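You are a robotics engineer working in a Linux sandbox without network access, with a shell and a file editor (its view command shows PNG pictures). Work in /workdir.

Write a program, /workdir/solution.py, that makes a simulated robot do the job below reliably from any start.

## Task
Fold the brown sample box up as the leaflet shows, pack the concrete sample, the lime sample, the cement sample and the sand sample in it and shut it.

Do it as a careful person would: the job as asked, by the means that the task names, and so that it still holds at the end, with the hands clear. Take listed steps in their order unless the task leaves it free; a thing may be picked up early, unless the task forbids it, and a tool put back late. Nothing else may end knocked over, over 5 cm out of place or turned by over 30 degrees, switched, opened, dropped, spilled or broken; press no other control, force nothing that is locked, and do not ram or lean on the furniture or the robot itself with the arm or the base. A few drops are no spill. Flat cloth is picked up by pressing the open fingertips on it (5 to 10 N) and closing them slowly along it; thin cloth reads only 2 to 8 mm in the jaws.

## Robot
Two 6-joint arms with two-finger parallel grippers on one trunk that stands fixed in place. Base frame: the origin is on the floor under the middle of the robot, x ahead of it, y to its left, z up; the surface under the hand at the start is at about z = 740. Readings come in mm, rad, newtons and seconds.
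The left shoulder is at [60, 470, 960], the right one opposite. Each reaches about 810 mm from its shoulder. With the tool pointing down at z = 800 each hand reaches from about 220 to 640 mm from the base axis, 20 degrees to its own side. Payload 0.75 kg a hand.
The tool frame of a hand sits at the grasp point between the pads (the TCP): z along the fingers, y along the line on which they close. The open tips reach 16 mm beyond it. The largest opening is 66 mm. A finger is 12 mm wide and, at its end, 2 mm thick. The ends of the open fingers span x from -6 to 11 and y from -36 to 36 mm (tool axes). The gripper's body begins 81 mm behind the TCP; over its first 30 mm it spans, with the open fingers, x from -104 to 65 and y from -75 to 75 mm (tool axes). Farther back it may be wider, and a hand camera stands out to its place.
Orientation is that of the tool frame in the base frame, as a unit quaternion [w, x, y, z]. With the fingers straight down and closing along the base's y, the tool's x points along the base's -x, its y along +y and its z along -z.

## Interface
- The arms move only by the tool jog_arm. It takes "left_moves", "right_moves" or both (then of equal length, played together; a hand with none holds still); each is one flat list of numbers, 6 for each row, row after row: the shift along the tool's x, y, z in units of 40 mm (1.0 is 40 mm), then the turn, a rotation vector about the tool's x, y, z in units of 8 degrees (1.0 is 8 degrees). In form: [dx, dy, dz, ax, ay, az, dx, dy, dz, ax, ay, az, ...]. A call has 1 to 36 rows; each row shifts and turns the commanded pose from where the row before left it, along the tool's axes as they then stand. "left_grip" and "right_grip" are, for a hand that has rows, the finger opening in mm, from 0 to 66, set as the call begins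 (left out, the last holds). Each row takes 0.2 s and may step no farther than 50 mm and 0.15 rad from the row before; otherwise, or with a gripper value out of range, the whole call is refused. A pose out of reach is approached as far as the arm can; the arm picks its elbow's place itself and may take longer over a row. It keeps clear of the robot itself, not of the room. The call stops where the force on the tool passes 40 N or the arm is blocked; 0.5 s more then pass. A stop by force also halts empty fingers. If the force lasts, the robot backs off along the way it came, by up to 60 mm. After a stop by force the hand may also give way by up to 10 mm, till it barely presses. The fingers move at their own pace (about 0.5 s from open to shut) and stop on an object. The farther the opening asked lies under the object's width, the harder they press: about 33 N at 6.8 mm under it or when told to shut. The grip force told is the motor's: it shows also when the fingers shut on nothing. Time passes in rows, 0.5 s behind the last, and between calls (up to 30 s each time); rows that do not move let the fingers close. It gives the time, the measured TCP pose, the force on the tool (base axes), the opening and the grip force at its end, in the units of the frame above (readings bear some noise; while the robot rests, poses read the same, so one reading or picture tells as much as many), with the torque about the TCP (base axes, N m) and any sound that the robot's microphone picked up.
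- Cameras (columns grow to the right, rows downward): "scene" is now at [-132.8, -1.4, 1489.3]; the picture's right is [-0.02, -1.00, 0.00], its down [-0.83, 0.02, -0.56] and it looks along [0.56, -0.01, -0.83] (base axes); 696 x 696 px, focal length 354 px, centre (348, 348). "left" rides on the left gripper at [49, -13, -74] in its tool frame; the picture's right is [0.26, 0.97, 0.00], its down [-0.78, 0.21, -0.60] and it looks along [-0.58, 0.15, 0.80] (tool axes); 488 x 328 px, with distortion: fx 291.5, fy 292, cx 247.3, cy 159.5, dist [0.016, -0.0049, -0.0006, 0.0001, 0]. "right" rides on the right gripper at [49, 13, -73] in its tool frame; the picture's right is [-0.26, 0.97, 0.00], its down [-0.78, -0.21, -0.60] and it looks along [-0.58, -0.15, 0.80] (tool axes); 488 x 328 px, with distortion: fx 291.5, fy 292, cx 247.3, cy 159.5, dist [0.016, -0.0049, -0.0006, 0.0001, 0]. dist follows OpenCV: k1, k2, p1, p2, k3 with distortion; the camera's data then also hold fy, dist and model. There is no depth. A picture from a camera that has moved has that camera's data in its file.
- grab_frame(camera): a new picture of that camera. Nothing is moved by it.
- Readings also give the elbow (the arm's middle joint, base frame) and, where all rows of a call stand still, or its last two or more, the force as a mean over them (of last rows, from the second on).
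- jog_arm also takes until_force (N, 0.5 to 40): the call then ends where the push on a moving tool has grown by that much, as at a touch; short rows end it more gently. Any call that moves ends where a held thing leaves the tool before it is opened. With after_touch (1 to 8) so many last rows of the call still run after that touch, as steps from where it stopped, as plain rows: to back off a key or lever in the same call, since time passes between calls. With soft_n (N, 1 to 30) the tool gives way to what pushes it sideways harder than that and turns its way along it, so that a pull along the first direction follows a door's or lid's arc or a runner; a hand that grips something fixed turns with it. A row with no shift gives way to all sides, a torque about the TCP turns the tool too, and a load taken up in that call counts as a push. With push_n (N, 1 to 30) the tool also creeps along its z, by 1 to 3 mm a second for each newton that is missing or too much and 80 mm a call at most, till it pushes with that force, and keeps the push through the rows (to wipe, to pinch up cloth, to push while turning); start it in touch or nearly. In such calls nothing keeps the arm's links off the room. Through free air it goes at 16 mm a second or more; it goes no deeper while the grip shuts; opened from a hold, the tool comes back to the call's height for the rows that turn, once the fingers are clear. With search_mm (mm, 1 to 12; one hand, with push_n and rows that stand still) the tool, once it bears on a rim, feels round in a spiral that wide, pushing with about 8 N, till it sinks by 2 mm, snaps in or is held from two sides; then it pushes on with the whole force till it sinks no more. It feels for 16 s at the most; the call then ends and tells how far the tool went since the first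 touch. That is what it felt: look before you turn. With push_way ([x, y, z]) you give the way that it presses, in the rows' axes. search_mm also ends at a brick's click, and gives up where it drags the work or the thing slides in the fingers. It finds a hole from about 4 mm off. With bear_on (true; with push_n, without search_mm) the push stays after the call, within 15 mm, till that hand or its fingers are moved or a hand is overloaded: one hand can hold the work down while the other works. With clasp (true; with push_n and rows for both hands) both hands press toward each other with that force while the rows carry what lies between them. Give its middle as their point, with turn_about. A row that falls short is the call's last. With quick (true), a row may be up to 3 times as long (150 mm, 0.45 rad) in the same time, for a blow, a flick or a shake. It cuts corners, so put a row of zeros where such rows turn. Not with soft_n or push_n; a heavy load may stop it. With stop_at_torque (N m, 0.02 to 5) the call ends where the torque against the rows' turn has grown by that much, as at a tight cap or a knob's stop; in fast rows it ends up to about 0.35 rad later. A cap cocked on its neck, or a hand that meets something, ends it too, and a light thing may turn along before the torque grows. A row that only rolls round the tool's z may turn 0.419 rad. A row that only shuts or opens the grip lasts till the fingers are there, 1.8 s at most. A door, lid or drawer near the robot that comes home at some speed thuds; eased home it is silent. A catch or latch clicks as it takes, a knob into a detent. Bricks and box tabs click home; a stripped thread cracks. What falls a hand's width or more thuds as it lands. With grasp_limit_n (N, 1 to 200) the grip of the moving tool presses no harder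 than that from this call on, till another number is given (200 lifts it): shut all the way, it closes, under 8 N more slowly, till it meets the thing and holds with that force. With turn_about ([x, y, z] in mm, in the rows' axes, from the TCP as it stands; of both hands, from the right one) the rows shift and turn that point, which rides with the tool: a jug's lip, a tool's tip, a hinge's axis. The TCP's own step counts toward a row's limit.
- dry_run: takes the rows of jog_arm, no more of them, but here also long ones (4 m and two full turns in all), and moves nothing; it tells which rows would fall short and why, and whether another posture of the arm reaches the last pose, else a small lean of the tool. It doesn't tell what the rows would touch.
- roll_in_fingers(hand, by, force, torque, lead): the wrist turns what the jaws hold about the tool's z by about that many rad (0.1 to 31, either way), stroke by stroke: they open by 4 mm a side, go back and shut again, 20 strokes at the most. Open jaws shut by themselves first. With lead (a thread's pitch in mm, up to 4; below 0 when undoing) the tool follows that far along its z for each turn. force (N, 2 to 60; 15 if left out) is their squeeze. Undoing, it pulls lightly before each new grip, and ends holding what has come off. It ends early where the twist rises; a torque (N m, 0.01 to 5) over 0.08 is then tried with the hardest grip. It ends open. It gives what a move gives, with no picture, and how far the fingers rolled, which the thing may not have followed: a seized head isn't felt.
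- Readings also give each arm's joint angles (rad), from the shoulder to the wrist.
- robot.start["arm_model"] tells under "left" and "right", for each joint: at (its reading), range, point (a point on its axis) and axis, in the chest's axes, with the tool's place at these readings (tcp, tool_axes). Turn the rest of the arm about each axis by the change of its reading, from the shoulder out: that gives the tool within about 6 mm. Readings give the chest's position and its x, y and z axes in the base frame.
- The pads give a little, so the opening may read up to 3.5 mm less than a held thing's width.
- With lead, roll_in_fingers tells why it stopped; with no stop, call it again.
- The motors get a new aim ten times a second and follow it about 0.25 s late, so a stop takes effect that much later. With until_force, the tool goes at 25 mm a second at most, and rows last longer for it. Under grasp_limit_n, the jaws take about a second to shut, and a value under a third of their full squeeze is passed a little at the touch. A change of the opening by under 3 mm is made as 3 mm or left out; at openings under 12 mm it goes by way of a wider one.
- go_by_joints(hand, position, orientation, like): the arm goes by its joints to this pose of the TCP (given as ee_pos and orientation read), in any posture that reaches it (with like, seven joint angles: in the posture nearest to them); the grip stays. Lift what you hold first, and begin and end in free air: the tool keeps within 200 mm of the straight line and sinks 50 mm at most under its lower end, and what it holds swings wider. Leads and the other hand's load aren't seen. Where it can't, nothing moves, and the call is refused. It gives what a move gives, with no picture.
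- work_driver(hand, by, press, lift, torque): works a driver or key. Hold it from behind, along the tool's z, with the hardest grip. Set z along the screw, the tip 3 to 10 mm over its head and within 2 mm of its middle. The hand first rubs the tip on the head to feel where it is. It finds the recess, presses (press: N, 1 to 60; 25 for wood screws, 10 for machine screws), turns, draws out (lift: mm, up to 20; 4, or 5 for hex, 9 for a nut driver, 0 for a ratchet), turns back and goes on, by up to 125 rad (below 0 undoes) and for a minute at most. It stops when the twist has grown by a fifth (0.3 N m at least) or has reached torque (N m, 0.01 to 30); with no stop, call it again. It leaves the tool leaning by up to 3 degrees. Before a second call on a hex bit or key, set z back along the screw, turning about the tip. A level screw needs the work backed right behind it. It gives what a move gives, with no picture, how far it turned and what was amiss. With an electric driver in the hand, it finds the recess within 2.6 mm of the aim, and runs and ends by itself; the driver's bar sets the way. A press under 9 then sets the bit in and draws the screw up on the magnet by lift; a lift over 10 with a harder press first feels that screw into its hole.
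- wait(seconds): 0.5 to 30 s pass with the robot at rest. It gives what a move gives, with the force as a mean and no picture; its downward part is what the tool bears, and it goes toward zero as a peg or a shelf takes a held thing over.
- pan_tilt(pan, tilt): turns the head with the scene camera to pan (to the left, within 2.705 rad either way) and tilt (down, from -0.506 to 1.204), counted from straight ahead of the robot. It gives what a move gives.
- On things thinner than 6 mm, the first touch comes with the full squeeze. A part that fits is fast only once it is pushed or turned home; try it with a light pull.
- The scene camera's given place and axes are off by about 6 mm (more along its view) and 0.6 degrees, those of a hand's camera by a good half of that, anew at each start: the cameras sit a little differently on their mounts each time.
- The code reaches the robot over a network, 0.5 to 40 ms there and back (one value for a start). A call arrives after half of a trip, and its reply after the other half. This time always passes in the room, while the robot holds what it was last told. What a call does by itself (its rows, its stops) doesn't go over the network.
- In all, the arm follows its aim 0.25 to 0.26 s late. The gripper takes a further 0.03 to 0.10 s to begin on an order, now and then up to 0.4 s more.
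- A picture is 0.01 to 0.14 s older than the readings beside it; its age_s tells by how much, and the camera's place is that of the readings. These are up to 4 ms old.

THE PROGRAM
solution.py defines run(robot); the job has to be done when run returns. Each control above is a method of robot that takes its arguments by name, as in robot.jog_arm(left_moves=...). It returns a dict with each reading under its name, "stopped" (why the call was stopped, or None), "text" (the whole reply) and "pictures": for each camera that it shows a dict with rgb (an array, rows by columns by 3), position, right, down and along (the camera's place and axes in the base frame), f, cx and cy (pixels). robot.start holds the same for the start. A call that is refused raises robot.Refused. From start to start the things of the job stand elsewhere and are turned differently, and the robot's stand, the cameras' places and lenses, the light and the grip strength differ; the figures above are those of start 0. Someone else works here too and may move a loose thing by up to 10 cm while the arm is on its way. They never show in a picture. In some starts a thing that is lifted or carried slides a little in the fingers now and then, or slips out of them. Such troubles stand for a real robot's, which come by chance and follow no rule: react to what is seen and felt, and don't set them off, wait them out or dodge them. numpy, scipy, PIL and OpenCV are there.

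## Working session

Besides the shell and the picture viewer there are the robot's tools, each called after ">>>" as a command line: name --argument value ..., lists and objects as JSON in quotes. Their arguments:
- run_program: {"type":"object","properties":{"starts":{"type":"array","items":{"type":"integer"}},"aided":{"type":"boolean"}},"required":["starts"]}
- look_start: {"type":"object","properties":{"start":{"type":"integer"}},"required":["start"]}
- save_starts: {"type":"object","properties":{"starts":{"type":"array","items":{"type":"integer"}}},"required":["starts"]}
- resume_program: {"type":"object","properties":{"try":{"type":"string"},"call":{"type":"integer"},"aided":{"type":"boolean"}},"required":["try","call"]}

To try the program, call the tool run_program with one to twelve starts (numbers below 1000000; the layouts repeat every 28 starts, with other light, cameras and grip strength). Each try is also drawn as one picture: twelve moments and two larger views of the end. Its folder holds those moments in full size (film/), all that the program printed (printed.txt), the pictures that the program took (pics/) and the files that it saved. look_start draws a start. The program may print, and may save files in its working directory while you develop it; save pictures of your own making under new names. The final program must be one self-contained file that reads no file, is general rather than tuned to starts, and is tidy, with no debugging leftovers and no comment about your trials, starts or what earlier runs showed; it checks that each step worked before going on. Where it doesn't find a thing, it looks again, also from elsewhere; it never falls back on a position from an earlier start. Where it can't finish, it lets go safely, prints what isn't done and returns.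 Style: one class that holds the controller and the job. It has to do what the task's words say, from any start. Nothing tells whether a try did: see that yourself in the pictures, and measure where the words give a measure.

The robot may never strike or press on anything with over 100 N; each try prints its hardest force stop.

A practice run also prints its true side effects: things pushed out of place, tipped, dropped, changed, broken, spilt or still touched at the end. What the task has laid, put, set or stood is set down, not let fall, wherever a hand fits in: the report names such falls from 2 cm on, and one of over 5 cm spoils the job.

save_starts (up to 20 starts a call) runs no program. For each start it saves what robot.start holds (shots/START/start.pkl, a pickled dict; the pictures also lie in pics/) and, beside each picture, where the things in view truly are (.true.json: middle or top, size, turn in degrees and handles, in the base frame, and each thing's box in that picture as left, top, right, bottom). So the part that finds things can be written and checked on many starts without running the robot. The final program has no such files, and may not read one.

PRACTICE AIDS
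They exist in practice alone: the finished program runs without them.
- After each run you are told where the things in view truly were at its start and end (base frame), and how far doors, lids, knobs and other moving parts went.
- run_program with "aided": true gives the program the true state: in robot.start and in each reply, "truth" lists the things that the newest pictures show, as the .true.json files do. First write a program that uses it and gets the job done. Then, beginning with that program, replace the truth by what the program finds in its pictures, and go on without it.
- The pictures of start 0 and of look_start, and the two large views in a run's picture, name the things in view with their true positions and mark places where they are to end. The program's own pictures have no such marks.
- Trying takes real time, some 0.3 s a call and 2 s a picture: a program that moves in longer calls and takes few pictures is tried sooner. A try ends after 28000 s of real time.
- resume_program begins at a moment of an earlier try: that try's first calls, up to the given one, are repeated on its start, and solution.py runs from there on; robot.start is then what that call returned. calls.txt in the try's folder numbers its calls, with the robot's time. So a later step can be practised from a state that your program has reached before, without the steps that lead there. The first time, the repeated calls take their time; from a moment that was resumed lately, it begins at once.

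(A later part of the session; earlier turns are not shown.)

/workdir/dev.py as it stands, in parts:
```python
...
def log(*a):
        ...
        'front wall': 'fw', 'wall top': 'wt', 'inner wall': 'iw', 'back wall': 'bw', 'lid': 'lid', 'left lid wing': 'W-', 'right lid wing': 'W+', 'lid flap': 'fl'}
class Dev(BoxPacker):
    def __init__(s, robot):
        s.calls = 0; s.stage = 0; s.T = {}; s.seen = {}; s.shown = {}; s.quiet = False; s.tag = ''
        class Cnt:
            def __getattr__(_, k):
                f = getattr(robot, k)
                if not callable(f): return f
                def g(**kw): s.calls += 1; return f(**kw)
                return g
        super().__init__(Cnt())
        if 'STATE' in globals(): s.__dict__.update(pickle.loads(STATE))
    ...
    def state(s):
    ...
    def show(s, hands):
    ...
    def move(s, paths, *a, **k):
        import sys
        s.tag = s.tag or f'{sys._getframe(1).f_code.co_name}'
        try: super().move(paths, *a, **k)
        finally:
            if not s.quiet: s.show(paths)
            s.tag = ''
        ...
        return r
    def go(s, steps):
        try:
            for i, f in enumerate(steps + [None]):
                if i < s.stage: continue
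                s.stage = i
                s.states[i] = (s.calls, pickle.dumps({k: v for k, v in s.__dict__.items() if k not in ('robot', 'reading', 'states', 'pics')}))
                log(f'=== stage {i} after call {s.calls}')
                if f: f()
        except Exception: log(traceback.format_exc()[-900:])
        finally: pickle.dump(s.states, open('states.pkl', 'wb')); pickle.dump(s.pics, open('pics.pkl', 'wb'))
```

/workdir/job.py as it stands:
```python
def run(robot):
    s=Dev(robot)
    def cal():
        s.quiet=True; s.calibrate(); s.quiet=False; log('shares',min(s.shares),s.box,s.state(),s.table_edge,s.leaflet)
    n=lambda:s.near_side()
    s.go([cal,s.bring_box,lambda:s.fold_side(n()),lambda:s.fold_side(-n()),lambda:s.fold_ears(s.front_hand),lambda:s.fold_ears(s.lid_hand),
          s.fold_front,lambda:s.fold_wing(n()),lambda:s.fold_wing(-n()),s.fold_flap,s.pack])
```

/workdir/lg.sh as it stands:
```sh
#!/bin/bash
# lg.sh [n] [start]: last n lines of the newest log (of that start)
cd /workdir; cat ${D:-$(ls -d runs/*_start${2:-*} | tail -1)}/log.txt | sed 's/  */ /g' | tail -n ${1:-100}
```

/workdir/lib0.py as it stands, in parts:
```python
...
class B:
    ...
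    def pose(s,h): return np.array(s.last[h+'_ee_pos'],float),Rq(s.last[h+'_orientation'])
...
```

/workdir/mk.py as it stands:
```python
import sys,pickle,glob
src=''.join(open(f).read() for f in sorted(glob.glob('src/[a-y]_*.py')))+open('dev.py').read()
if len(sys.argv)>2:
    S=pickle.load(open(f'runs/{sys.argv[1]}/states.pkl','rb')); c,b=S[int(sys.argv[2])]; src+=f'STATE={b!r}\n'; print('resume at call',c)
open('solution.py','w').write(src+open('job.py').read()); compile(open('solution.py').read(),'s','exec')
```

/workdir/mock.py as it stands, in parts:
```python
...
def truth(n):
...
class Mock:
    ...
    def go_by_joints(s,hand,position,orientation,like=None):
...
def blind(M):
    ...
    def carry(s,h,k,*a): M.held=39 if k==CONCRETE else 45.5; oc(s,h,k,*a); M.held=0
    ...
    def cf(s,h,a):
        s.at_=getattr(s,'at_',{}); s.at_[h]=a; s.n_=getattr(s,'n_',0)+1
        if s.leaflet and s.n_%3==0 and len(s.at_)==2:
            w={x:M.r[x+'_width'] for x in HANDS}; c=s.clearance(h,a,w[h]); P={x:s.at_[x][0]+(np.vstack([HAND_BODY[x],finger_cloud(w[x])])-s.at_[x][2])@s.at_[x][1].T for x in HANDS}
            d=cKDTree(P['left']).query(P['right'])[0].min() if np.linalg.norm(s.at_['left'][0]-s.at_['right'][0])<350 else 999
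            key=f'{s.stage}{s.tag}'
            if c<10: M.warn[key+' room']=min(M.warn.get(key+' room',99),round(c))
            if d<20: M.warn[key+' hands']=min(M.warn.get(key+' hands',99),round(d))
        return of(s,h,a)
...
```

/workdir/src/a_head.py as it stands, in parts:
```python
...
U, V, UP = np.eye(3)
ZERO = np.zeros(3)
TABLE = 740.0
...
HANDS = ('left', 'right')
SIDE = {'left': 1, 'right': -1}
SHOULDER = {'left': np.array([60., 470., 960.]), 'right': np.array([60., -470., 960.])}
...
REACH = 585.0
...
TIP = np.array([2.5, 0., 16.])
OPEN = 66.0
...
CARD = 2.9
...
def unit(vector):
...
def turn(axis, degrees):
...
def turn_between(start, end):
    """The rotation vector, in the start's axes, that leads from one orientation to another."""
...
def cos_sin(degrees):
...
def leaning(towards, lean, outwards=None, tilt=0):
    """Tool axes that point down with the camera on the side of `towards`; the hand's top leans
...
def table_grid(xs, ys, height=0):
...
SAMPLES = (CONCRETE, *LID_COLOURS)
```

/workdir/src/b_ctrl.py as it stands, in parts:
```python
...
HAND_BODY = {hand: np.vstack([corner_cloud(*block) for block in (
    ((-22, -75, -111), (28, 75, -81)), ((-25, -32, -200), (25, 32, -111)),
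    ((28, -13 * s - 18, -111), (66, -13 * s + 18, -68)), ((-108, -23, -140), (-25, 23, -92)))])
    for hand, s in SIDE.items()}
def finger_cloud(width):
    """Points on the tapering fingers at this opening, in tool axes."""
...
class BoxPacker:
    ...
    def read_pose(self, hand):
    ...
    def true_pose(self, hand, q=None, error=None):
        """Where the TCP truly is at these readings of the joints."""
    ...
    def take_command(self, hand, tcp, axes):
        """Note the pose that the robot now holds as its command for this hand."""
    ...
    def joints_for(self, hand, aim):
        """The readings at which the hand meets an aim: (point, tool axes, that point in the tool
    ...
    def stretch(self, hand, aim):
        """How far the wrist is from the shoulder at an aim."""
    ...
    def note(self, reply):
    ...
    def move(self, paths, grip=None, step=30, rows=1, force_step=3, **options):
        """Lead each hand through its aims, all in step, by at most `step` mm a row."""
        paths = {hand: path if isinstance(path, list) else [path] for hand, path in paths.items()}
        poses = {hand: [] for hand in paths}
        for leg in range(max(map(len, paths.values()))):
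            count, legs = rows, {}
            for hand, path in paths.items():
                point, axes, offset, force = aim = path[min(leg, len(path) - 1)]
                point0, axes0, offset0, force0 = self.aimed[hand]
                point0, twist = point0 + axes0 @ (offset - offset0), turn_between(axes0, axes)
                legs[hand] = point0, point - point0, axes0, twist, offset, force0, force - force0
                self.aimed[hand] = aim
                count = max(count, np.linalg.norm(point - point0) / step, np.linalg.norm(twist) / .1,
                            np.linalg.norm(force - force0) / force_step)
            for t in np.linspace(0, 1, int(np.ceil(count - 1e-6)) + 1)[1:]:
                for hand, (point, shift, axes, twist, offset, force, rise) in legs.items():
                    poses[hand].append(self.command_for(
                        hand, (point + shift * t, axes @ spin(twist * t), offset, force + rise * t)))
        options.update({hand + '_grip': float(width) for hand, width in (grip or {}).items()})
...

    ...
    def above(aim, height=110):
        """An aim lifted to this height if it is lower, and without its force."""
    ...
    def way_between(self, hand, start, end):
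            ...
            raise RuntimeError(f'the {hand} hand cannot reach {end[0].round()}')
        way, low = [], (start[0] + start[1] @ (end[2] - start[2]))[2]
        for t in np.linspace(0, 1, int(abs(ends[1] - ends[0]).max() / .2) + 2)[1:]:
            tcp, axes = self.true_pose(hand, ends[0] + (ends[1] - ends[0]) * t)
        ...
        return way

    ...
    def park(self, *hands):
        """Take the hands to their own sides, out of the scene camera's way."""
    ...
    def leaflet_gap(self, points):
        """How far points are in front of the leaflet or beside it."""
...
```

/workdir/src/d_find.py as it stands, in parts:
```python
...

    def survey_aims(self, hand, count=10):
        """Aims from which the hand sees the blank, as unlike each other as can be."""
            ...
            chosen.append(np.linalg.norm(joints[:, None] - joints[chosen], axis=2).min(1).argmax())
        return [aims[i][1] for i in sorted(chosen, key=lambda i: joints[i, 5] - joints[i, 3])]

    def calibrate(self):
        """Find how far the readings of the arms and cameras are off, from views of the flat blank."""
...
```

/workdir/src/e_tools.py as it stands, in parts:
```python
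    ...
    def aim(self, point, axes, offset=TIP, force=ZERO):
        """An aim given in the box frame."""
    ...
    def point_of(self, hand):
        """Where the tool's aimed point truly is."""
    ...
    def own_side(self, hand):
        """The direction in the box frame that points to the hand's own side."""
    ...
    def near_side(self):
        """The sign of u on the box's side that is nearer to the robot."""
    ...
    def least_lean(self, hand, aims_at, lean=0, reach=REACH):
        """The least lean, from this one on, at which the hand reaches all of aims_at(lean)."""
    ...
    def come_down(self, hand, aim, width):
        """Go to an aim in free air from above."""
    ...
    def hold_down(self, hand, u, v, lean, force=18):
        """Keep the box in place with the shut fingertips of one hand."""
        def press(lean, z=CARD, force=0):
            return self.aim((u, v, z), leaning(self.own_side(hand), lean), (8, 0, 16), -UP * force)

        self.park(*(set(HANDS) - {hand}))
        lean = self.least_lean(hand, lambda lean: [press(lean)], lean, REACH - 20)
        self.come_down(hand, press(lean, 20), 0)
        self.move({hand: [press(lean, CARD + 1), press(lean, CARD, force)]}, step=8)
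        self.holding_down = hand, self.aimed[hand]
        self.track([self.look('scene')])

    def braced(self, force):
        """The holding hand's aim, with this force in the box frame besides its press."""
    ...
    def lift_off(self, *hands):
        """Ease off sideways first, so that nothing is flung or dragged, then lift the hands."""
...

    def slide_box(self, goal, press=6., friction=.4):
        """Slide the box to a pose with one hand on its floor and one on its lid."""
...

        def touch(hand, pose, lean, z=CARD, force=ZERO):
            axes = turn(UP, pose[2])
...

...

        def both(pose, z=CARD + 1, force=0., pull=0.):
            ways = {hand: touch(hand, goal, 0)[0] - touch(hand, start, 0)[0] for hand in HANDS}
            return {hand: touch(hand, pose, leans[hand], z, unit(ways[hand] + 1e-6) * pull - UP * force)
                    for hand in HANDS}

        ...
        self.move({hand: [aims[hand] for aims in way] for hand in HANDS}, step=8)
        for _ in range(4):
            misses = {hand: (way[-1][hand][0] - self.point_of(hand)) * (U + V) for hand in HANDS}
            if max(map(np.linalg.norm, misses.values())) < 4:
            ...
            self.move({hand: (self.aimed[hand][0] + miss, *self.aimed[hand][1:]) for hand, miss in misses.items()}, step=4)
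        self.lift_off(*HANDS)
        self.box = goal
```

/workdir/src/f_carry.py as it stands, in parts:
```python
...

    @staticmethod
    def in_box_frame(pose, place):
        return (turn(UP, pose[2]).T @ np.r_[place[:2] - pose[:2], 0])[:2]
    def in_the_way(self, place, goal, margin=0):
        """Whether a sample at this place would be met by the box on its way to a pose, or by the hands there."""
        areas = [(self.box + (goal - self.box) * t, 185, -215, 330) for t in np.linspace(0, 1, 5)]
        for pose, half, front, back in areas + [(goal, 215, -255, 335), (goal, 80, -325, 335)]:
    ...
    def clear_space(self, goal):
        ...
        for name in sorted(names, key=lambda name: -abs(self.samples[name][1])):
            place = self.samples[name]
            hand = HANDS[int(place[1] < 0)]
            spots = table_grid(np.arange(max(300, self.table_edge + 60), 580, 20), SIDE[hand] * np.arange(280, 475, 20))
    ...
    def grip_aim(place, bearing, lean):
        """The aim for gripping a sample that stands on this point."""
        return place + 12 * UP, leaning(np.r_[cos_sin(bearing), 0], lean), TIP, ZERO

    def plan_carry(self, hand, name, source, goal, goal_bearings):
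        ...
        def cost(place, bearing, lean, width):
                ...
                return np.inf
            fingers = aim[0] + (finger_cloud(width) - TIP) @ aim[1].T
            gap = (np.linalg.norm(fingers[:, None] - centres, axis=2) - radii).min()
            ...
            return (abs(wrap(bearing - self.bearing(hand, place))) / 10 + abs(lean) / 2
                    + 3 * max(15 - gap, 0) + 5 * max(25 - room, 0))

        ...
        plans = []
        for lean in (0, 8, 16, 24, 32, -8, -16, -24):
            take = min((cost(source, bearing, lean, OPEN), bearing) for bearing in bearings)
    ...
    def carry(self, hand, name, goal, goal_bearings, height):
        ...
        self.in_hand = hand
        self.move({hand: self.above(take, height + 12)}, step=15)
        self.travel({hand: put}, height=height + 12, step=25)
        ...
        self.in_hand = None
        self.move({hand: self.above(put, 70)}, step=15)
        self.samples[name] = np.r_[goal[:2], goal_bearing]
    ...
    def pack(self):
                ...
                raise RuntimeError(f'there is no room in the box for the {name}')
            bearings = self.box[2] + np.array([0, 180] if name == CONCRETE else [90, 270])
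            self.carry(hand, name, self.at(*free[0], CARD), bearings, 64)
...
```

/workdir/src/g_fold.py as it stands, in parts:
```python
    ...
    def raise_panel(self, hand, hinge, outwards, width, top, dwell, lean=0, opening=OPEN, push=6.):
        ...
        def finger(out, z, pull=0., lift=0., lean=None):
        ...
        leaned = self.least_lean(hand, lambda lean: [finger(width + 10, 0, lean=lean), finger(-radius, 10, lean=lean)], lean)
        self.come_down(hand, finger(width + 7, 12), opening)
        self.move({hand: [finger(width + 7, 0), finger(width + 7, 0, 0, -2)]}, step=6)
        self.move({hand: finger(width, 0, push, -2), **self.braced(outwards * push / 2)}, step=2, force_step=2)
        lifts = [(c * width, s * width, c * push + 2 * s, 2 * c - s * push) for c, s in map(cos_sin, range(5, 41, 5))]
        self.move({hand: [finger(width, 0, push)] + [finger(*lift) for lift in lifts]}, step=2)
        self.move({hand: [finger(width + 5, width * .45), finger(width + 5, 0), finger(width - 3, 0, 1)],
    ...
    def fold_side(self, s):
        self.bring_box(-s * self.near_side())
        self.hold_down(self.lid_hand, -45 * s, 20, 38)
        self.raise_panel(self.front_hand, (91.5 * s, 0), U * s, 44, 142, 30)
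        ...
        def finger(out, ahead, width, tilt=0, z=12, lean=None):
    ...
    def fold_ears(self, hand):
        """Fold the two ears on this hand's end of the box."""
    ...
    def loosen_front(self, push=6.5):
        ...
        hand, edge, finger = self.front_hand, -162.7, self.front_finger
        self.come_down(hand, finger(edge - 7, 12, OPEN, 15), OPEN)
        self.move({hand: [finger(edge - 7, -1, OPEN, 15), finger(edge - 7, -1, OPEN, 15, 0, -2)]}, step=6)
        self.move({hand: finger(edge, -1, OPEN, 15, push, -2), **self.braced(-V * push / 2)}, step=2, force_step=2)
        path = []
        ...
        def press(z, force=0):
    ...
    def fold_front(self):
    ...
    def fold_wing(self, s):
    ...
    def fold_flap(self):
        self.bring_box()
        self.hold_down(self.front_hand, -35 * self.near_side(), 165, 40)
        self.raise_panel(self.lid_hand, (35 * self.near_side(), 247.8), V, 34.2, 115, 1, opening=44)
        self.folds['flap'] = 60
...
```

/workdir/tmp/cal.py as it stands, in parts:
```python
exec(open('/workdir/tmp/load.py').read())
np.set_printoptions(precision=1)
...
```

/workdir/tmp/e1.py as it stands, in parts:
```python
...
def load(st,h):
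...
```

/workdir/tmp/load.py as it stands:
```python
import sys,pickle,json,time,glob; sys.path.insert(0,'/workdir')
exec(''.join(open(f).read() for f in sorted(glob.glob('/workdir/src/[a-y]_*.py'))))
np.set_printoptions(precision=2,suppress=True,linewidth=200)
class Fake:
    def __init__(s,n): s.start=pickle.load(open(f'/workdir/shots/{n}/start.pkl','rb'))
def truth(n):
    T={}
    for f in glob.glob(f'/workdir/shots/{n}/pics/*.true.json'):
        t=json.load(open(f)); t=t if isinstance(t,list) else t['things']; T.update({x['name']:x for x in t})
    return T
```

```bash
cd /workdir && python3 - <<'E'
exec(open('/workdir/tmp/load.py').read())
o=[]
for n in range(28):
    T=truth(n)
    for k in SAMPLES:
        if k in T:
            p=np.array(T[k]['centre']); d=min(np.linalg.norm((p-SHOULDER[h])[:2]) for h in HANDS)
            if d>560 or d<270: o.append(f'{n}{k[:3]}({p[0]:.0f},{p[1]:.0f}){d:.0f}')
print(*o)
s=open('src/e_tools.py').read()
s=s.replace('''        def press(lean, z=CARD, force=0):
            return self.aim((u, v, z), leaning(self.own_side(hand), lean), (8, 0, 16), -UP * force)

        self.park(*(set(HANDS) - {hand}))
        lean = self.least_lean(hand, lambda lean: [press(lean)], lean, REACH - 20)
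''','''        def press(lean, z=CARD, force=0):
            return self.aim((u, v, z), leaning(towards, lean), (8, 0, 16), -UP * force)

        self.park(*(set(HANDS) - {hand}))
        for inwards in np.arange(0, 1, .1):
            towards = unit(self.own_side(hand) + U * self.near_side() * inwards)
            if self.stretch(hand, press(44)) < REACH - 20:
                break
        lean = self.least_lean(hand, lambda lean: [press(lean)], lean, REACH - 20)
''')
a=s.index("        def touch(hand, pose"); b=s.index("        def both(")
s=s[:a]+'''        def touch(hand, pose, z=CARD, force=ZERO):
            def leaned(lean):
                return point, turn(np.cross(UP, SHOULDER[hand] - point), lean) @ upright, TIP, force

            axes = turn(UP, pose[2])
            point = np.array([*pose[:2], TABLE + z]) + axes @ spots[hand]
            upright = leaning(axes @ U * self.near_side(), 0)
            return leaned(self.least_lean(hand, lambda lean: [leaned(lean)], 10, REACH - 25))

'''+s[b:]
s=s.replace("touch(hand, goal, 0)[0] - touch(hand, start, 0)[0]","touch(hand, goal)[0] - touch(hand, start)[0]").replace("touch(hand, pose, leans[hand], z, unit(ways[hand] + 1e-6) * pull - UP * force)\n                    for hand in HANDS}","touch(hand, pose, z, unit(ways[hand] + 1e-6) * pull - UP * force) for hand in HANDS}")
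open('src/e_tools.py','w').write(s)
s=open('src/g_fold.py').read()
s=s.replace("-35 * self.near_side(), 165","35 * self.near_side(), 165").replace("(35 * self.near_side(), 247.8)","(-35 * self.near_side(), 247.8)").replace("-45 * s, 20, 38","-50 * s, 10, 38")
open('src/g_fold.py','w').write(s)
s=open('src/f_carry.py').read()
s=s.replace("185, -215, 330) for t","170, -200, 320) for t")
a=s.index("            place = self.samples[name]\n            hand = HANDS[int(place[1] < 0)]"); b=s.index("    @staticmethod\n    def grip_aim")
s=s[:a]+'''            self.set_aside(name, goal)
        return bool(names)

    def set_aside(self, name, goal):
        """Move a sample to the nearest free spot that is within easy reach and out of the way."""
        place = self.samples[name]
        hand = HANDS[int(place[1] < 0)]
        spots = table_grid(np.arange(max(280, self.table_edge + 50), 620, 15), SIDE[hand] * np.arange(200, 505, 15))
        spots = [spot for spot in spots.reshape(-1, 3)
                 if not self.in_the_way(spot, goal, 22) and self.leaflet_gap(spot[None])[0] > 90
                 and np.linalg.norm((spot - SHOULDER[hand])[:2]) < 550
                 and all(np.linalg.norm(spot[:2] - other[:2]) > 95 for key, other in self.samples.items() if key != name)]
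        if not spots:
            raise RuntimeError(f'there is no room to set the {name} aside')
        self.carry(hand, name, min(spots, key=lambda spot: np.linalg.norm(spot[:2] - place[:2])), range(0, 360, 15), 42)

'''+s[b:]
s=s.replace("return place + 12 * UP, leaning(np.r_[cos_sin(bearing), 0], lean), TIP, ZERO","return place + 19 * UP, leaning(np.r_[cos_sin(bearing), 0], lean), TIP - 7 * UP, ZERO")
s=s.replace("fingers = aim[0] + (finger_cloud(width) - TIP) @ aim[1].T","fingers = aim[0] + (np.vstack([finger_cloud(width), HAND_BODY[hand][::5]]) - aim[2]) @ aim[1].T")
s=s.replace("(0, 8, 16, 24, 32, -8, -16, -24)","range(-24, 49, 8)").replace("height + 12","height + 19").replace("self.above(put, 70)","self.above(put, 80)")
s=s.replace("            bearings = self.box[2] + np.array([0, 180] if","            if np.linalg.norm(self.samples[name][:2] - SHOULDER[hand][:2]) > 620:\n                self.set_aside(name, self.box)\n            bearings = self.box[2] + np.array([0, 180] if")
open('src/f_carry.py','w').write(s)
s=open('mock.py').read()
s=s.replace("            if c<10:","            q=s.joints_for(h,a)\n            if q is not None and (q[4]<.2 or abs(q[3])>1.6): M.warn[key+' q4']=f'{q[4]:.2f}/{q[3]:.1f}'\n            if c<10:").replace("if d<20","if d<10")
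open('mock.py','w').write(s)
E
cat > allmock.sh <<'E'
cd /workdir; python3 mk.py; (N=1 python3 mock.py $(seq 0 13) > tmp/o1.txt & N=1 python3 mock.py $(seq 14 27) > tmp/o2.txt; wait); cat tmp/o1.txt tmp/o2.txt | grep -v "^ " | grep . | sed "s/raise_panel/rp/g; s/ hands/H/g; s/'//g; s/=== stage.*//; s/Traceback.*//; s/t=[0-9]* //" | cut -c1-170 | tr '\n' '|'
E
bash allmock.sh
```

```text
2san(658,345)611 4cem(280,-420)226 6con(312,-466)252 6cem(613,-212)610 7lim(311,394)262 8cem(306,-427)250 10cem(611,-129)648 12cem(297,-450)238 13con(624,-381)571 14san(596,219)592 16lim(606,216)602 18con(667,-407)610 18san(616,256)596 19cem(603,-294)571 23cem(638,-105)684 24con(316,-401)265 25cem(633,-410)576 25san(627,244)610 27san(662,270)634
0 {7settle q4: 0.19/-0.2, 7rp q4: 0.18/-0.3} |1 {1travel room: 0, 4fold_ear room: 2, 5settle room: 5, 5fold_ear room: 0, 7settle q4: 0.19/0.2, 7rp q4: 0.17/0.3, 10travel room: 0} |2 {7settle q4: 0.19/-0.2, 7rp q4: 0.17/-0.3} |3 {7settle q4: 0.19/0.2, 7rp q4: 0.18/0.3} |4 {7come_down q4: 0.19/0.2, 7rp q4: 0.19/0.3} |5 {7rp q4: 0.19/-0.3, 10carry q4: 0.25/-1.9, 10travel q4: 0.23/-1.6} |6 {7settle q4: 0.19/0.2, 7rp q4: 0.17/0.3} |7 {7settle q4: 0.19/0.2, 7rp q4: 0.18/0.3} |8 {7settle q4: 0.19/0.2, 7rp q4: 0.18/0.3, 10carry q4: 0.32/1.7} |9 {7come_down q4: 0.19/-0.2, 7rp q4: 0.19/-0.3} |10 {2rpH: 9} |11 {7come_down q4: 0.19/0.2, 7rp q4: 0.19/0.3} |12 {7settle q4: 0.19/0.2, 7rp q4: 0.17/0.3, 10carry q4: 0.32/-1.8} |13 {2come_downH: 10, 2rpH: 1, 7rpH: 4, 10carry q4: 0.42/1.8} |14 {7come_down q4: 0.19/-0.2, 7rp q4: 0.19/-0.3} |15 {2rpH: 9} |16 {7rp q4: 0.19/0.3} |17 {7settle q4: 0.19/0.2, 7rp q4: 0.18/0.3} |18 {7rp q4: 0.19/0.3, 10carry q4: 0.32/-1.7} |19 {7come_down q4: 0.19/0.2, 7rp q4: 0.19/0.3} |20 {7come_down q4: 0.19/0.2, 7rp q4: 0.19/0.3} |21 {7rp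 q4: 0.18/-0.3, 10carry q4: 0.50/-1.7} |22 {7settle q4: 0.19/0.2, 7rp q4: 0.17/0.3} |23 {1travel q4: 0.32/1.9, 1settle q4: 0.33/2.4, 1carry q4: 0.25/2.1, 2rpH: 9} |24 {7come_down q4: 0.19/0.2, 7rp q4: 0.19/0.3} |25 {7rp q4: 0.19/0.3} |26 {2rpH: 9, 10carry q4: 0.25/-1.7, 10settle q4: 0.30/-2.1} |27 {7settle q4: 0.19/0.2, 7rp q4: 0.17/0.3} |
```

```bash
cd /workdir && python3 - <<'E'
s=open('src/f_carry.py').read()
s=s.replace("+ 3 * max(15 - gap, 0) + 5 * max(25 - room, 0))","+ 40 * max(abs(q[3]) - 1.2, 0)\n                    + 3 * max(15 - gap, 0) + 5 * max(25 - room, 0))")
open('src/f_carry.py','w').write(s)
E
python3 mk.py
```

```text
(no output)
```

>>> run_program --starts '[0,17]' --aided true

```text
start 0: the program ran to its end; ended at 281 s after 136 calls; force stops 0; side effects: none; picture: runs/033_start0/film.png
truly, at the start (base frame, mm): brown sample box middle [389.0, -81.0, 741.0], turned -6.0 degrees; concrete sample middle [363.0, -315.0, 754.0], turned 24.0 degrees; brown sample box inside top [390.0, -79.0, 743.0], turned -6.0 degrees; lime sample middle [431.0, 248.0, 756.0], turned 72.0 degrees; cement sample middle [579.0, -413.0, 756.0], turned -174.0 degrees; sand sample middle [308.0, 218.0, 756.0], turned -118.0 degrees; brown sample box back wall middle [399.0, 12.0, 741.0], turned to -0.0 degrees (shut 90.0, open 0.0); brown sample box lid middle [407.0, 100.0, 741.0], turned to 0.0 degrees (shut 90.0, open 0.0); brown sample box left back ear middle [286.0, 23.0, 741.0], turned to 0.0 degrees (shut 90.0, open 0.0); brown sample box left lid wing middle [305.0, 113.0, 741.0], turned to 0.0 degrees (shut 90.0, open 0.0); brown sample box inner wall middle [375.0, -223.0, 741.0], turned to 0.0 degrees (shut 90.0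, open 0.0); brown sample box wall top middle [378.0, -198.0, 741.0], turned to -0.0 degrees (shut 90.0, open 0.0); brown sample box front wall middle [380.0, -174.0, 741.0], turned to -0.0 degrees (shut 90.0, open 0.0); brown sample box left front ear middle [268.0, -164.0, 741.0], turned to -0.0 degrees (shut 90.0, open 0.0); brown sample box left side middle [277.0, -70.0, 741.0], turned to 0.0 degrees (shut 90.0, open 0.0); brown sample box lid flap middle [416.0, 183.0, 741.0], turned to 0.0 degrees (shut 90.0, open 0.0)
truly, at the end (base frame, mm): brown sample box middle [389.0, -81.0, 741.0], turned -6.0 degrees; concrete sample middle [295.0, -352.0, 754.0], turned 30.0 degrees; brown sample box inside top [390.0, -79.0, 743.0], turned -6.0 degrees; lime sample middle [431.0, 304.0, 756.0], turned 72.0 degrees; cement sample middle [579.0, -413.0, 756.0], turned -174.0 degrees; sand sample middle [301.0, 213.0, 756.0], turned -128.0 degrees; brown sample box left lid wing middle [305.0, 113.0, 741.0], turned to 0.0 degrees (shut 90.0, open 0.0); brown sample box lid flap middle [416.0, 183.0, 741.0], turned to 0.0 degrees (shut 90.0, open 0.0); brown sample box lid middle [407.0, 100.0, 741.0], turned to 0.0 degrees (shut 90.0, open 0.0); brown sample box left back ear middle [286.0, 23.0, 741.0], turned to 0.0 degrees (shut 90.0, open 0.0); brown sample box back wall middle [399.0, 12.0, 741.0], turned to -0.0 degrees (shut 90.0, open 0.0); brown sample box right lid wing middle [510.0, 92.0, 741.0], turned to 0.0 degrees (shut 90.0, open 0.0); brown sample box left side middle [277.0, -70.0, 741.0], turned to 0.0 degrees (shut 90.0, open 0.0); brown sample box right back ear middle [511.0, 0.0, 741.0], turned to 0.0 degrees (shut 90.0, open 0.0); brown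 sample box right side middle [502.0, -92.0, 741.0], turned to 0.0 degrees (shut 90.0, open 0.0); brown sample box inner wall middle [375.0, -223.0, 741.0], turned to 0.0 degrees (shut 90.0, open 0.0)
truly, parts that move: brown sample box back wall turns from 90 (shut) to 0 (open) degrees: -0 at the start, -0 to -0 on the way, -0 at the end; brown sample box lid turns from 90 (shut) to 0 (open) degrees: 0 at the start, 0 to 0 on the way, 0 at the end; brown sample box left back ear turns from 90 (shut) to 0 (open) degrees: 0 at the start, 0 to 0 on the way, 0 at the end; brown sample box left lid wing turns from 90 (shut) to 0 (open) degrees: 0 at the start, 0 to 0 on the way, 0 at the end; brown sample box inner wall turns from 90 (shut) to 0 (open) degrees: 0 at the start, 0 to 0 on the way, 0 at the end; brown sample box wall top turns from 90 (shut) to 0 (open) degrees: -0 at the start, -0 to -0 on the way, -0 at the end; brown sample box front wall turns from 90 (shut) to 0 (open) degrees: -0 at the start, -0 to -0 on the way, -0 at the end; brown sample box left front ear turns from 90 (shut) to 0 (open) degrees: -0 at the start, -0 to -0 on the way, -0 at the end

start 17: the program ran to its end; ended at 334 s after 147 calls; force stops 0; side effects: none; picture: runs/033_start17/film.png
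truly, at the start (base frame, mm): brown sample box middle [391.0, 48.0, 741.0], turned 176.0 degrees; concrete sample middle [378.0, -331.0, 754.0], turned 176.0 degrees; brown sample box inside top [391.0, 46.0, 743.0], turned 176.0 degrees; lime sample middle [557.0, 234.0, 756.0], turned 34.0 degrees; cement sample middle [508.0, -288.0, 756.0], turned -67.0 degrees; sand sample middle [570.0, 377.0, 756.0], turned -175.0 degrees; brown sample box lid middle [377.0, -133.0, 741.0], turned to 0.0 degrees (shut 90.0, open 0.0); brown sample box lid flap middle [371.0, -216.0, 741.0], turned to 0.0 degrees (shut 90.0, open 0.0); brown sample box wall top middle [400.0, 166.0, 741.0], turned to -0.0 degrees (shut 90.0, open 0.0); brown sample box inner wall middle [402.0, 190.0, 741.0], turned to 0.0 degrees (shut 90.0, open 0.0); brown sample box front wall middle [398.0, 141.0, 741.0], turned to -0.0 degrees (shut 90.0, open 0.0); brown sample box left lid wing middle [480.0, -143.0, 741.0], turned to 0.0 degrees (shut 90.0, open 0.0); brown sample box right front ear middle [285.0, 152.0, 741.0], turned to -0.0 degrees (shut 90.0, open 0.0); brown sample box right lid wing middle [274.0, -128.0, 741.0], turned to 0.0 degrees (shut 90.0, open 0.0); brown sample box back wall middle [384.0, -45.0, 741.0], turned to -0.0 degrees (shut 90.0, open 0.0); brown sample box left front ear middle [511.0, 135.0, 741.0], turned to -0.0 degrees (shut 90.0, open 0.0)
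truly, at the end (base frame, mm): brown sample box middle [403.0, 57.0, 741.0], turned 176.0 degrees; concrete sample middle [378.0, -331.0, 754.0], turned 176.0 degrees; brown sample box inside top [403.0, 55.0, 743.0], turned 176.0 degrees; lime sample middle [485.0, 423.0, 756.0], turned 64.0 degrees; cement sample middle [508.0, -288.0, 756.0], turned -67.0 degrees; sand sample middle [570.0, 377.0, 756.0], turned -175.0 degrees; brown sample box wall top middle [410.0, 175.0, 742.0], turned to -0.0 degrees (shut 90.0, open 0.0); brown sample box inner wall middle [412.0, 199.0, 742.0], turned to -0.0 degrees (shut 90.0, open 0.0); brown sample box front wall middle [409.0, 150.0, 742.0], turned to 0.2 degrees (shut 90.0, open 0.0); brown sample box right front ear middle [296.0, 159.0, 742.0], turned to 0.0 degrees (shut 90.0, open 0.0); brown sample box right side middle [290.0, 64.0, 742.0], turned to 0.4 degrees (shut 90.0, open 0.0); brown sample box left front ear middle [522.0, 145.0, 742.0], turned to 0.3 degrees (shut 90.0, open 0.0); brown sample box left side middle [516.0, 50.0, 742.0], turned to 0.1 degrees (shut 90.0, open 0.0); brown sample box back wall middle [397.0, -36.0, 742.0], turned to 0.0 degrees (shut 90.0, open 0.0); brown sample box right back ear middle [284.0, -28.0, 742.0], turned to 0.0 degrees (shut 90.0, open 0.0); brown sample box left back ear middle [510.0, -43.0, 742.0], turned to 0.2 degrees (shut 90.0, open 0.0)
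truly, parts that move: brown sample box lid turns from 90 (shut) to 0 (open) degrees: 0 at the start, 0 to 0 on the way, 0 at the end; brown sample box lid flap turns from 90 (shut) to 0 (open) degrees: 0 at the start, 0 to 0.1 on the way, 0.1 at the end; brown sample box wall top turns from 90 (shut) to 0 (open) degrees: -0 at the start, -0 to -0 on the way, -0 at the end; brown sample box inner wall turns from 90 (shut) to 0 (open) degrees: 0 at the start, 0 to 0 on the way, -0 at the end; brown sample box front wall turns from 90 (shut) to 0 (open) degrees: -0 at the start, -0 to 0.3 on the way, 0.2 at the end; brown sample box left lid wing turns from 90 (shut) to 0 (open) degrees: 0 at the start, 0 to 0.1 on the way, 0.1 at the end; brown sample box right front ear turns from 90 (shut) to 0 (open) degrees: -0 at the start, -0 to -0 on the way, 0 at the end; brown sample box right lid wing turns from 90 (shut) to 0 (open) degrees: 0 at the start, 0 to 0.1 on the way, 0.1 at the end
```

```bash
cd /workdir; ./lg.sh 400 0 | grep -v "travel\|settle\|come_down" | cut -c1-150 | head -120
```

```text
=== stage 0 after call 0
shares 0.8351063829787234 [389.5 -77.6 -5.4] box(389,-81,-6.0,t0) 221.0 (array([702.8, 18. , 740. ]), array([0.1, 1. , 0. ]), np.float64(221.082843220
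=== stage 1 after call 85
track ['scene'] 1.00 [389.5 -77.6 -5.4] 
[227] carry r(-2,-233,98)e(2,2,-1) 
[229] carry r(-3,-233,53)e(1,1,-1) 
[232] carry r(-3,-235,20)e(1,0,1) 
[235] carry r(-3,-235,19)e(1,-1,0)w39 
[236] carry r(-2,-233,62)e(2,1,1)w39 
[240] carry r(-68,-281,33)e(0,-1,0)w39 
[243] carry r(-67,-279,20)e(1,1,1)w39F(1,1,2) 
[244] carry r(-68,-280,19)e(0,0,0)w49F(-2,0,1) 
[246] carry r(-66,-279,83)e(2,1,3)w49 
[251] carry l(6,328,99)e(-1,-1,0) 
[253] carry l(8,328,54)e(-1,-1,0) 
[256] carry l(10,329,19)e(1,0,0) 
[258] carry l(8,329,17)e(-1,0,-2)w45 
[259] carry l(7,329,59)e(-1,0,-2)w45 
[263] carry l(4,383,35)e(0,-2,2)w45 
[266] carry l(4,386,18)e(0,1,-1)w45F(1,-1,3) 
[267] carry l(2,386,17)e(-2,2,-2)w55F(-3,1,2) 
[269] carry l(4,386,79)e(0,1,-1)w55 
[271] carry l(-117,287,99)e(-2,-1,0) 
[273] carry l(-113,287,55)e(-1,0,1) 
[276] carry l(-111,286,20)e(1,-1,1) 
[278] carry l(-112,286,18)e(0,-1,-1)w46 
[281] carry l(-110,283,71)e(0,0,0)w0 stopped in row 3 (left hand): the held thing left the tool; the commanded pose is now the measured one
oal)
 ~~~~~~~~~~~~~~^^^^^^^^^^^^
 File "solution.py", line 965, in set_aside
 self.carry(hand, name, min(spots, key=lambda spot: np.linalg.norm(spot[:2] - place[:2])), range(0, 360, 15), 42)
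 ~~~~~~~~~~^^^^^^^^^^^^^^^^^^^^^^^^^^^^^^^^^^^^^^^^^^^^^^^^^^^^^^^^^^^^^^^^^^^^^^^^^^^^^^^^^^^^^^^^^^^^^^^^^^^^^^
 File "solution.py", line 1032, in carry
 self.move({hand: self.above(take, height + 19)}, step=15)
 ~~~~~~~~~^^^^^^^^^^^^^^^^^^^^^^^^^^^^^^^^^^^^^^^^^^^^^^^^
 File "solution.py", line 1288, in move
 try: super().move(paths, *a, **k)
 ~~~~~~~~~~~~^^^^^^^^^^^^^^^^
 File "solution.py", line 355, in move
 self.jog(poses, options)
 ~~~~~~~~^^^^^^^^^^^^^^^^
 File "solution.py", line 376, in jog
 raise RuntimeError(self.reading['stopped'])
RuntimeError: stopped in row 3 (left hand): the held thing left the tool; the commanded pose is now the measured one
```

```bash
cd /workdir && ./lg.sh 400 17 | grep -v "travel\|settle\|come_down\|carry" | cut -c1-150 | head -40; sed -n 1,24p runs/033_start17/calls.txt | awk '{printf "%s:%s ",$2,substr($4,1,4)}'
```

```text
=== stage 0 after call 0
shares 0.7864077669902912 [397. 48.9 175.7] box(391,48,176.0,t0) 227.0 (array([694.5, -96. , 740. ]), array([0., 1., 0.]), np.float64(222.021869316557
=== stage 1 after call 83
track ['scene'] 1.00 [396.9 49. 175.8] 
track ['scene'] 0.99 [396.9 48.9 175.8] 
[239] slide_box l(1,-11,19)e(1,-1,-1)w0 r(0,189,20)e(0,-1,0)w0 
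[242] slide_box l(1,-11,3)e(1,-1,-1)w0 r(-1,192,4)e(-1,2,0)w0 
[243] slide_box l(2,-11,2)e(2,-1,-2)w0F(4,-4,11) r(0,193,3)e(0,3,-1)w0F(0,0,7) 
[244] slide_box l(-6,-34,2)e(-4,-7,-2)w0F(-5,5,1) r(-17,173,3)e(-1,0,-1)w0F(6,6,8) box(400,67,178.0,t0) 
[246] slide_box l(-6,-34,3)e(-9,-15,-1)w0F(7,-6,9) r(-18,173,3)e(-3,-1,-1)w0F(-2,-3,7) 
[247] slide_box l(-6,-33,3)e(-14,-21,-1)w0F(7,-9,12) r(-17,174,3)e(-5,0,-1)w0F(-5,-4,0) box(400,66,178.0,t0) 
[248] slide_box l(-6,-32,3)e(-19,-27,-1)w0F(9,-13,15) r(-17,175,3)e(-6,2,-1)w0F(-6,-3,0) box(401,65,178.0,t0) 
[249] slide_box l(-7,-32,2)e(-25,-33,-2)w0F(6,-13,14) r(-16,175,3)e(-6,4,-1)w0F(1,5,2) box(401,64,177.0,t0) 
[251] lift_off l(-6,-35,22)e(1,-4,-7)w0 r(-16,175,28)e(0,0,-1)w0 box(400,64,177.0,t0) 
track ['scene'] 0.99 [406.3 65.1 177.5] 
=== stage 2 after call 122
track ['scene'] 0.99 [406.5 65. 177.5] 
[264] hold_down r(-53,12,2)e(-3,2,-1)w0F(-6,-11,19) 
track ['scene'] 1.00 [406.4 64.7 177.4] 
[273] raise_panel l(141,0,1)e(-1,0,1)F(0,-1,3) 
[274] raise_panel l(132,-1,1)e(-4,-1,1)F(16,-5,2) r(-54,13,2)e(-4,4,0)w0F(-8,-4,19) box(402,63,177.0,t0) 
[278] raise_panel l(93,-15,30)e(-32,-15,1)F(0,-1,-4) box(402,62,176.0,t0) 
[281] raise_panel l(126,0,4)e(-6,0,4)F(3,-6,2) r(-54,15,2)e(-4,5,-1)w0F(-3,-5,21) 
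[285] raise_panel l(47,-11,20)e(-21,-11,-2)F(11,-4,4) box(403,61,176.0,t0) 
wait30 box(404,60,176.0,t0) 
[320] raise_panel l(132,1,90)e(2,1,0) 
[322] lift_off r(-57,19,24)e(-1,3,-4)w0 box(403,57,176.0,t0) 
track ['scene', 'left'] 0.99 [409.1 59.1 176.3] ('side', 1)=1 
Traceback (most recent call last):
 File "solution.py", line 1308, in go
 if f: f()
 ~^^
 File "solution.py", line 1316, in <lambda>
 s.go([cal,s.bring_box,lambda:s.fold_side(n()),lambda:s.fold_side(-n()),lambda:s.fold_ears(s.front_hand),lambda:s.fold_ears(s.lid_hand),
 ~~~~~~~~~~~^^^^^
 File "solution.py", line 1111, in fold_side
 raise RuntimeError('a side has not come up')
RuntimeError: a side has not come up

2.8:jog_ 3.8:pan_ 3.8:grab 9.3:jog_ 10.3:wait 10.3:grab 18.1:jog_ 22.4:jog_ 23.4:wait 23.4:grab 31.1:jog_ 34.6:jog_ 35.6:wait 35.6:grab 43.4:jog_ 47.3:jog_ 48.3:wait 48.3:grab 56.0:jog_ 58.9:jog_ 59.9:wait 59.9:grab 67.7:jog_ 72.2:jog_ 
```

```bash
cd /workdir && python3 - <<'E'
s=open('src/b_ctrl.py').read()
s=s.replace("np.linalg.norm(twist) / .1,","np.linalg.norm(twist) / .14,")
s=s.replace("""        way, low = [], (start[0] + start[1] @ (end[2] - start[2]))[2]
        for t in np.linspace(0, 1, int(abs(ends[1] - ends[0]).max() / .2) + 2)[1:]:""","""        way, low, change = [], (start[0] + start[1] @ (end[2] - start[2]))[2], abs(ends[1] - ends[0])
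        count = max(change.max() / .12, np.linalg.norm(turn_between(start[1], end[1])) / .11, change[:3].max() / .07)
        for t in np.linspace(0, 1, int(count) + 2)[1:]:""")
open('src/b_ctrl.py','w').write(s)
s=open('src/d_find.py').read()
s=s.replace("count=10","count=8").replace("""        return [aims[i][1] for i in sorted(chosen, key=lambda i: joints[i, 5] - joints[i, 3])]
""","""        route, q = [], self.joints[hand]
        while chosen:
            nearest = min(chosen, key=lambda i: abs(joints[i] - q).max())
            chosen.remove(nearest)
            route.append(aims[nearest][1])
            q = joints[nearest]
        return route
""")
open('src/d_find.py','w').write(s)
s=open('src/e_tools.py').read()
a=s.index("        for _ in range(4):\n            misses"); b=s.index("        self.lift_off(*HANDS)\n        self.box = goal")
s=s[:a]+'''        for _ in range(6):
            misses = {hand: (way[-1][hand][0] - self.point_of(hand)) * (U + V) for hand in HANDS}
            if max(map(np.linalg.norm, misses.values())) < 4:
                break
            self.move({hand: (*self.aimed[hand][:3], self.aimed[hand][3] + miss / max(np.linalg.norm(miss), 4))
                       for hand, miss in misses.items()}, force_step=.4)
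'''+s[b:]
s=s.replace("friction=.4","friction=.5")
open('src/e_tools.py','w').write(s)
s=open('src/g_fold.py').read()
s=s.replace("""        self.come_down(hand, finger(width + 7, 12), opening)
        self.move({hand: [finger(width + 7, 0), finger(width + 7, 0, 0, -2)]}, step=6)
        self.move({hand: finger(width, 0, push, -2), **self.braced(outwards * push / 2)}, step=2, force_step=2)
""","""        self.come_down(hand, finger(width + 5, 12), opening)
        self.move({hand: [finger(width + 5, -1), finger(width + 5, -1, 0, -4)]}, step=6)
        self.move({hand: finger(width, -1, push, -1), **self.braced(outwards * push / 2)}, step=2, force_step=2)
""").replace("(c * width, s * width, c * push","(c * width, s * width - 1, c * push").replace("[finger(width, 0, push)] + [finger(*lift) for lift in lifts]","[finger(*lift) for lift in lifts]")
s=s.replace("""finger(edge - 7, 12, OPEN, 15), OPEN)
        self.move({hand: [finger(edge - 7, -1, OPEN, 15), finger(edge - 7, -1, OPEN, 15, 0, -2)]}, step=6)
        self.move({hand: finger(edge, -1, OPEN, 15, push, -2)""","""finger(edge - 5, 12, OPEN, 15), OPEN)
        self.move({hand: [finger(edge - 5, -1, OPEN, 15), finger(edge - 5, -1, OPEN, 15, 0, -4)]}, step=6)
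        self.move({hand: finger(edge, -1, OPEN, 15, push, -1)""")
open('src/g_fold.py','w').write(s)
s=open('dev.py').read()
s=s.replace("""        try: super().move(paths, *a, **k)
""","""        n = max(len(p) if isinstance(p, list) else 1 for p in paths.values())
        if s.tag in s.split and n > 1:
            t = s.tag
            for i in range(n): s.tag = t; s.move({h: p[min(i, len(p) - 1)] if isinstance(p, list) else p for h, p in paths.items()}, *a, **k)
            return
        try: super().move(paths, *a, **k)
""").replace("class Dev(BoxPacker):\n","class Dev(BoxPacker):\n    split = ()\n").replace("if not s.quiet: s.show(paths)","if not s.quiet and (s.tag not in ('travel', 'settle', 'come_down') or s.reading['stopped']): s.show(paths)\n            elif not s.quiet and (t := s.state()): log(s.tag, t)")
s=s.replace("                if f: f()\n","                if f: s.attempt(f) if getattr(s, 'retry', 0) else f()\n").replace("log(traceback.format_exc()[-900:])","log(traceback.format_exc(limit=-3)[-500:])")
s=s.replace("    def go(s, steps):","    def recover(s):\n        log('RECOVER', traceback.format_exc().strip().split('\\n')[-1]); super().recover()\n    def go(s, steps):")
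open('dev.py','w').write(s)
E
cat > src/x_run.py <<'E'
    # ---------------------------------------------------------------- the job

    def recover(self):
        """After a mishap: set down what is held, let go, lift the hands and park them."""
        if self.in_hand:
            self.put_down(self.in_hand)
        self.holding_down = self.in_hand = None
        for hand in HANDS:
            tcp, axes = self.true_pose(hand)
            here = tcp + axes @ TIP, axes, TIP, ZERO
            if here[0][2] < TABLE + 100:
                width = self.reading[hand + '_width']
                self.aimed[hand] = here
                self.move({hand: here}, {hand: min(width + 10, OPEN) if width > 3 else 0}, rows=3, grasp_limit_n=200)
                self.move({hand: self.above(here, 120)}, step=15)
        for hand in HANDS:
            tcp, axes = self.read_pose(hand)
            self.note(self.robot.go_by_joints(hand=hand, position=tcp.tolist(), like=self.reading[hand + '_joint angles'],
                                              orientation=np.roll(Rotation.from_matrix(axes).as_quat(), 1).tolist()))
            self.take_command(hand, tcp, axes)
        self.park(*HANDS)

    def put_down(self, hand):
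        """Lower a held sample straight down until it stands."""
        if self.reading[hand + '_width'] < 25:
            return
        point, axes, offset, _ = self.aimed[hand]
        try:
            self.move({hand: (np.r_[point[:2], TABLE + 20], axes, offset, ZERO)}, step=5, until_force=20)
        except RuntimeError:
            pass

    def attempt(self, step, tries=4):
        """Do a step, and do it again if it goes wrong."""
        for left in reversed(range(tries)):
            try:
                return step()
            except (RuntimeError, self.robot.Refused):
                self.recover()
                if not left:
                    raise
E
cat > job.py <<'E'
def run(robot):
    s=Dev(robot); s.split=('raise_panel',)
    def cal():
        s.quiet=True; s.calibrate(); s.quiet=False; log('shares',min(s.shares),s.box,s.state(),s.table_edge,s.leaflet)
    n=lambda:s.near_side()
    s.go([cal,s.bring_box,lambda:s.fold_side(n()),lambda:s.fold_side(-n()),lambda:s.fold_ears(s.front_hand),lambda:s.fold_ears(s.lid_hand),
          lambda:(setattr(s,'split',('loosen_front','curl_front')),s.fold_front()),lambda:s.fold_wing(n()),lambda:s.fold_wing(-n()),s.fold_flap,s.pack])
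E
sed -i 's/^    s.go(\[cal,s.bring_box,lambda:s.fold_side(n()),/    s.go([cal,s.bring_box,lambda:(s.fold_side(n()),setattr(s,"split",())),/' job.py; python3 mk.py; N=1 python3 mock.py 17;  python3 mk.py 033_start17 2
```

```text
17 t=700 {'7settle q4': '0.19/0.2', '7raise_panel q4': '0.17/0.3'} === stage 11 after call 375
resume at call 122
```

>>> resume_program --try "033_start17" --call 122 --aided true

```text
start 17: the program crashed; ended at 254 s after 0 calls; force stops 0; side effects: none; picture: runs/034_start17/film.png
truly, at the start (base frame, mm): brown sample box middle [391.0, 48.0, 741.0], turned 176.0 degrees; concrete sample middle [378.0, -331.0, 754.0], turned 176.0 degrees; brown sample box inside top [391.0, 46.0, 743.0], turned 176.0 degrees; lime sample middle [557.0, 234.0, 756.0], turned 34.0 degrees; cement sample middle [508.0, -288.0, 756.0], turned -67.0 degrees; sand sample middle [570.0, 377.0, 756.0], turned -175.0 degrees; brown sample box lid middle [377.0, -133.0, 741.0], turned to 0.0 degrees (shut 90.0, open 0.0); brown sample box lid flap middle [371.0, -216.0, 741.0], turned to 0.0 degrees (shut 90.0, open 0.0); brown sample box wall top middle [400.0, 166.0, 741.0], turned to -0.0 degrees (shut 90.0, open 0.0); brown sample box inner wall middle [402.0, 190.0, 741.0], turned to 0.0 degrees (shut 90.0, open 0.0); brown sample box front wall middle [398.0, 141.0, 741.0], turned to -0.0 degrees (shut 90.0, open 0.0); brown sample box left lid wing middle [480.0, -143.0, 741.0], turned to 0.0 degrees (shut 90.0, open 0.0); brown sample box right front ear middle [285.0, 152.0, 741.0], turned to -0.0 degrees (shut 90.0, open 0.0); brown sample box right lid wing middle [274.0, -128.0, 741.0], turned to 0.0 degrees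 (shut 90.0, open 0.0); brown sample box back wall middle [384.0, -45.0, 741.0], turned to -0.0 degrees (shut 90.0, open 0.0); brown sample box left front ear middle [511.0, 135.0, 741.0], turned to -0.0 degrees (shut 90.0, open 0.0)
truly, at the end (base frame, mm): brown sample box middle [400.0, 64.0, 742.0], turned 177.0 degrees; concrete sample middle [378.0, -331.0, 754.0], turned 176.0 degrees; brown sample box inside top [400.0, 63.0, 743.0], turned 177.0 degrees; lime sample middle [485.0, 423.0, 756.0], turned 64.0 degrees; cement sample middle [508.0, -288.0, 756.0], turned -67.0 degrees; sand sample middle [570.0, 377.0, 756.0], turned -175.0 degrees; brown sample box inner wall middle [407.0, 207.0, 742.0], turned to -0.0 degrees (shut 90.0, open 0.0); brown sample box lid flap middle [388.0, -200.0, 742.0], turned to 0.1 degrees (shut 90.0, open 0.0); brown sample box wall top middle [406.0, 182.0, 742.0], turned to -0.0 degrees (shut 90.0, open 0.0); brown sample box right front ear middle [292.0, 165.0, 742.0], turned to 0.0 degrees (shut 90.0, open 0.0); brown sample box front wall middle [405.0, 158.0, 742.0], turned to 0.0 degrees (shut 90.0, open 0.0)
truly, parts that move: brown sample box lid turns from 90 (shut) to 0 (open) degrees: 0 at the start, 0 to 0 on the way, 0 at the end; brown sample box lid flap turns from 90 (shut) to 0 (open) degrees: 0 at the start, 0 to 0.1 on the way, 0.1 at the end; brown sample box wall top turns from 90 (shut) to 0 (open) degrees: -0 at the start, -0 to -0 on the way, -0 at the end; brown sample box inner wall turns from 90 (shut) to 0 (open) degrees: 0 at the start, 0 to 0 on the way, -0 at the end; brown sample box front wall turns from 90 (shut) to 0 (open) degrees: -0 at the start, -0 to -0 on the way, 0 at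 the end; brown sample box left lid wing turns from 90 (shut) to 0 (open) degrees: 0 at the start, 0 to 0.1 on the way, 0.1 at the end; brown sample box right front ear turns from 90 (shut) to 0 (open) degrees: -0 at the start, -0 to -0 on the way, 0 at the end; brown sample box right lid wing turns from 90 (shut) to 0 (open) degrees: 0 at the start, 0 to 0.1 on the way, 0.1 at the end
Traceback (most recent call last):
  File "solution.py", line 1371, in run
    s=Dev(robot); s.split=('raise_panel',)
  File "solution.py", line 1313, in __init__
    super().__init__(Cnt())
    ~~~~~~~~~~~~~~~~^^^^^^^
  File "solution.py", line 269, in __init__
    picture = robot.start['pictures'][hand]
              ~~~~~~~~~~~~~~~~~~~~~~~^^^^^^
KeyError: 'left'
```

```bash
cd /workdir; ./lg.sh 400 17 | cut -c1-130 | sed 's/raise_panel/rp/' | head -150
```

```text
cat: runs/034_start17/log.txt: No such file or directory
```

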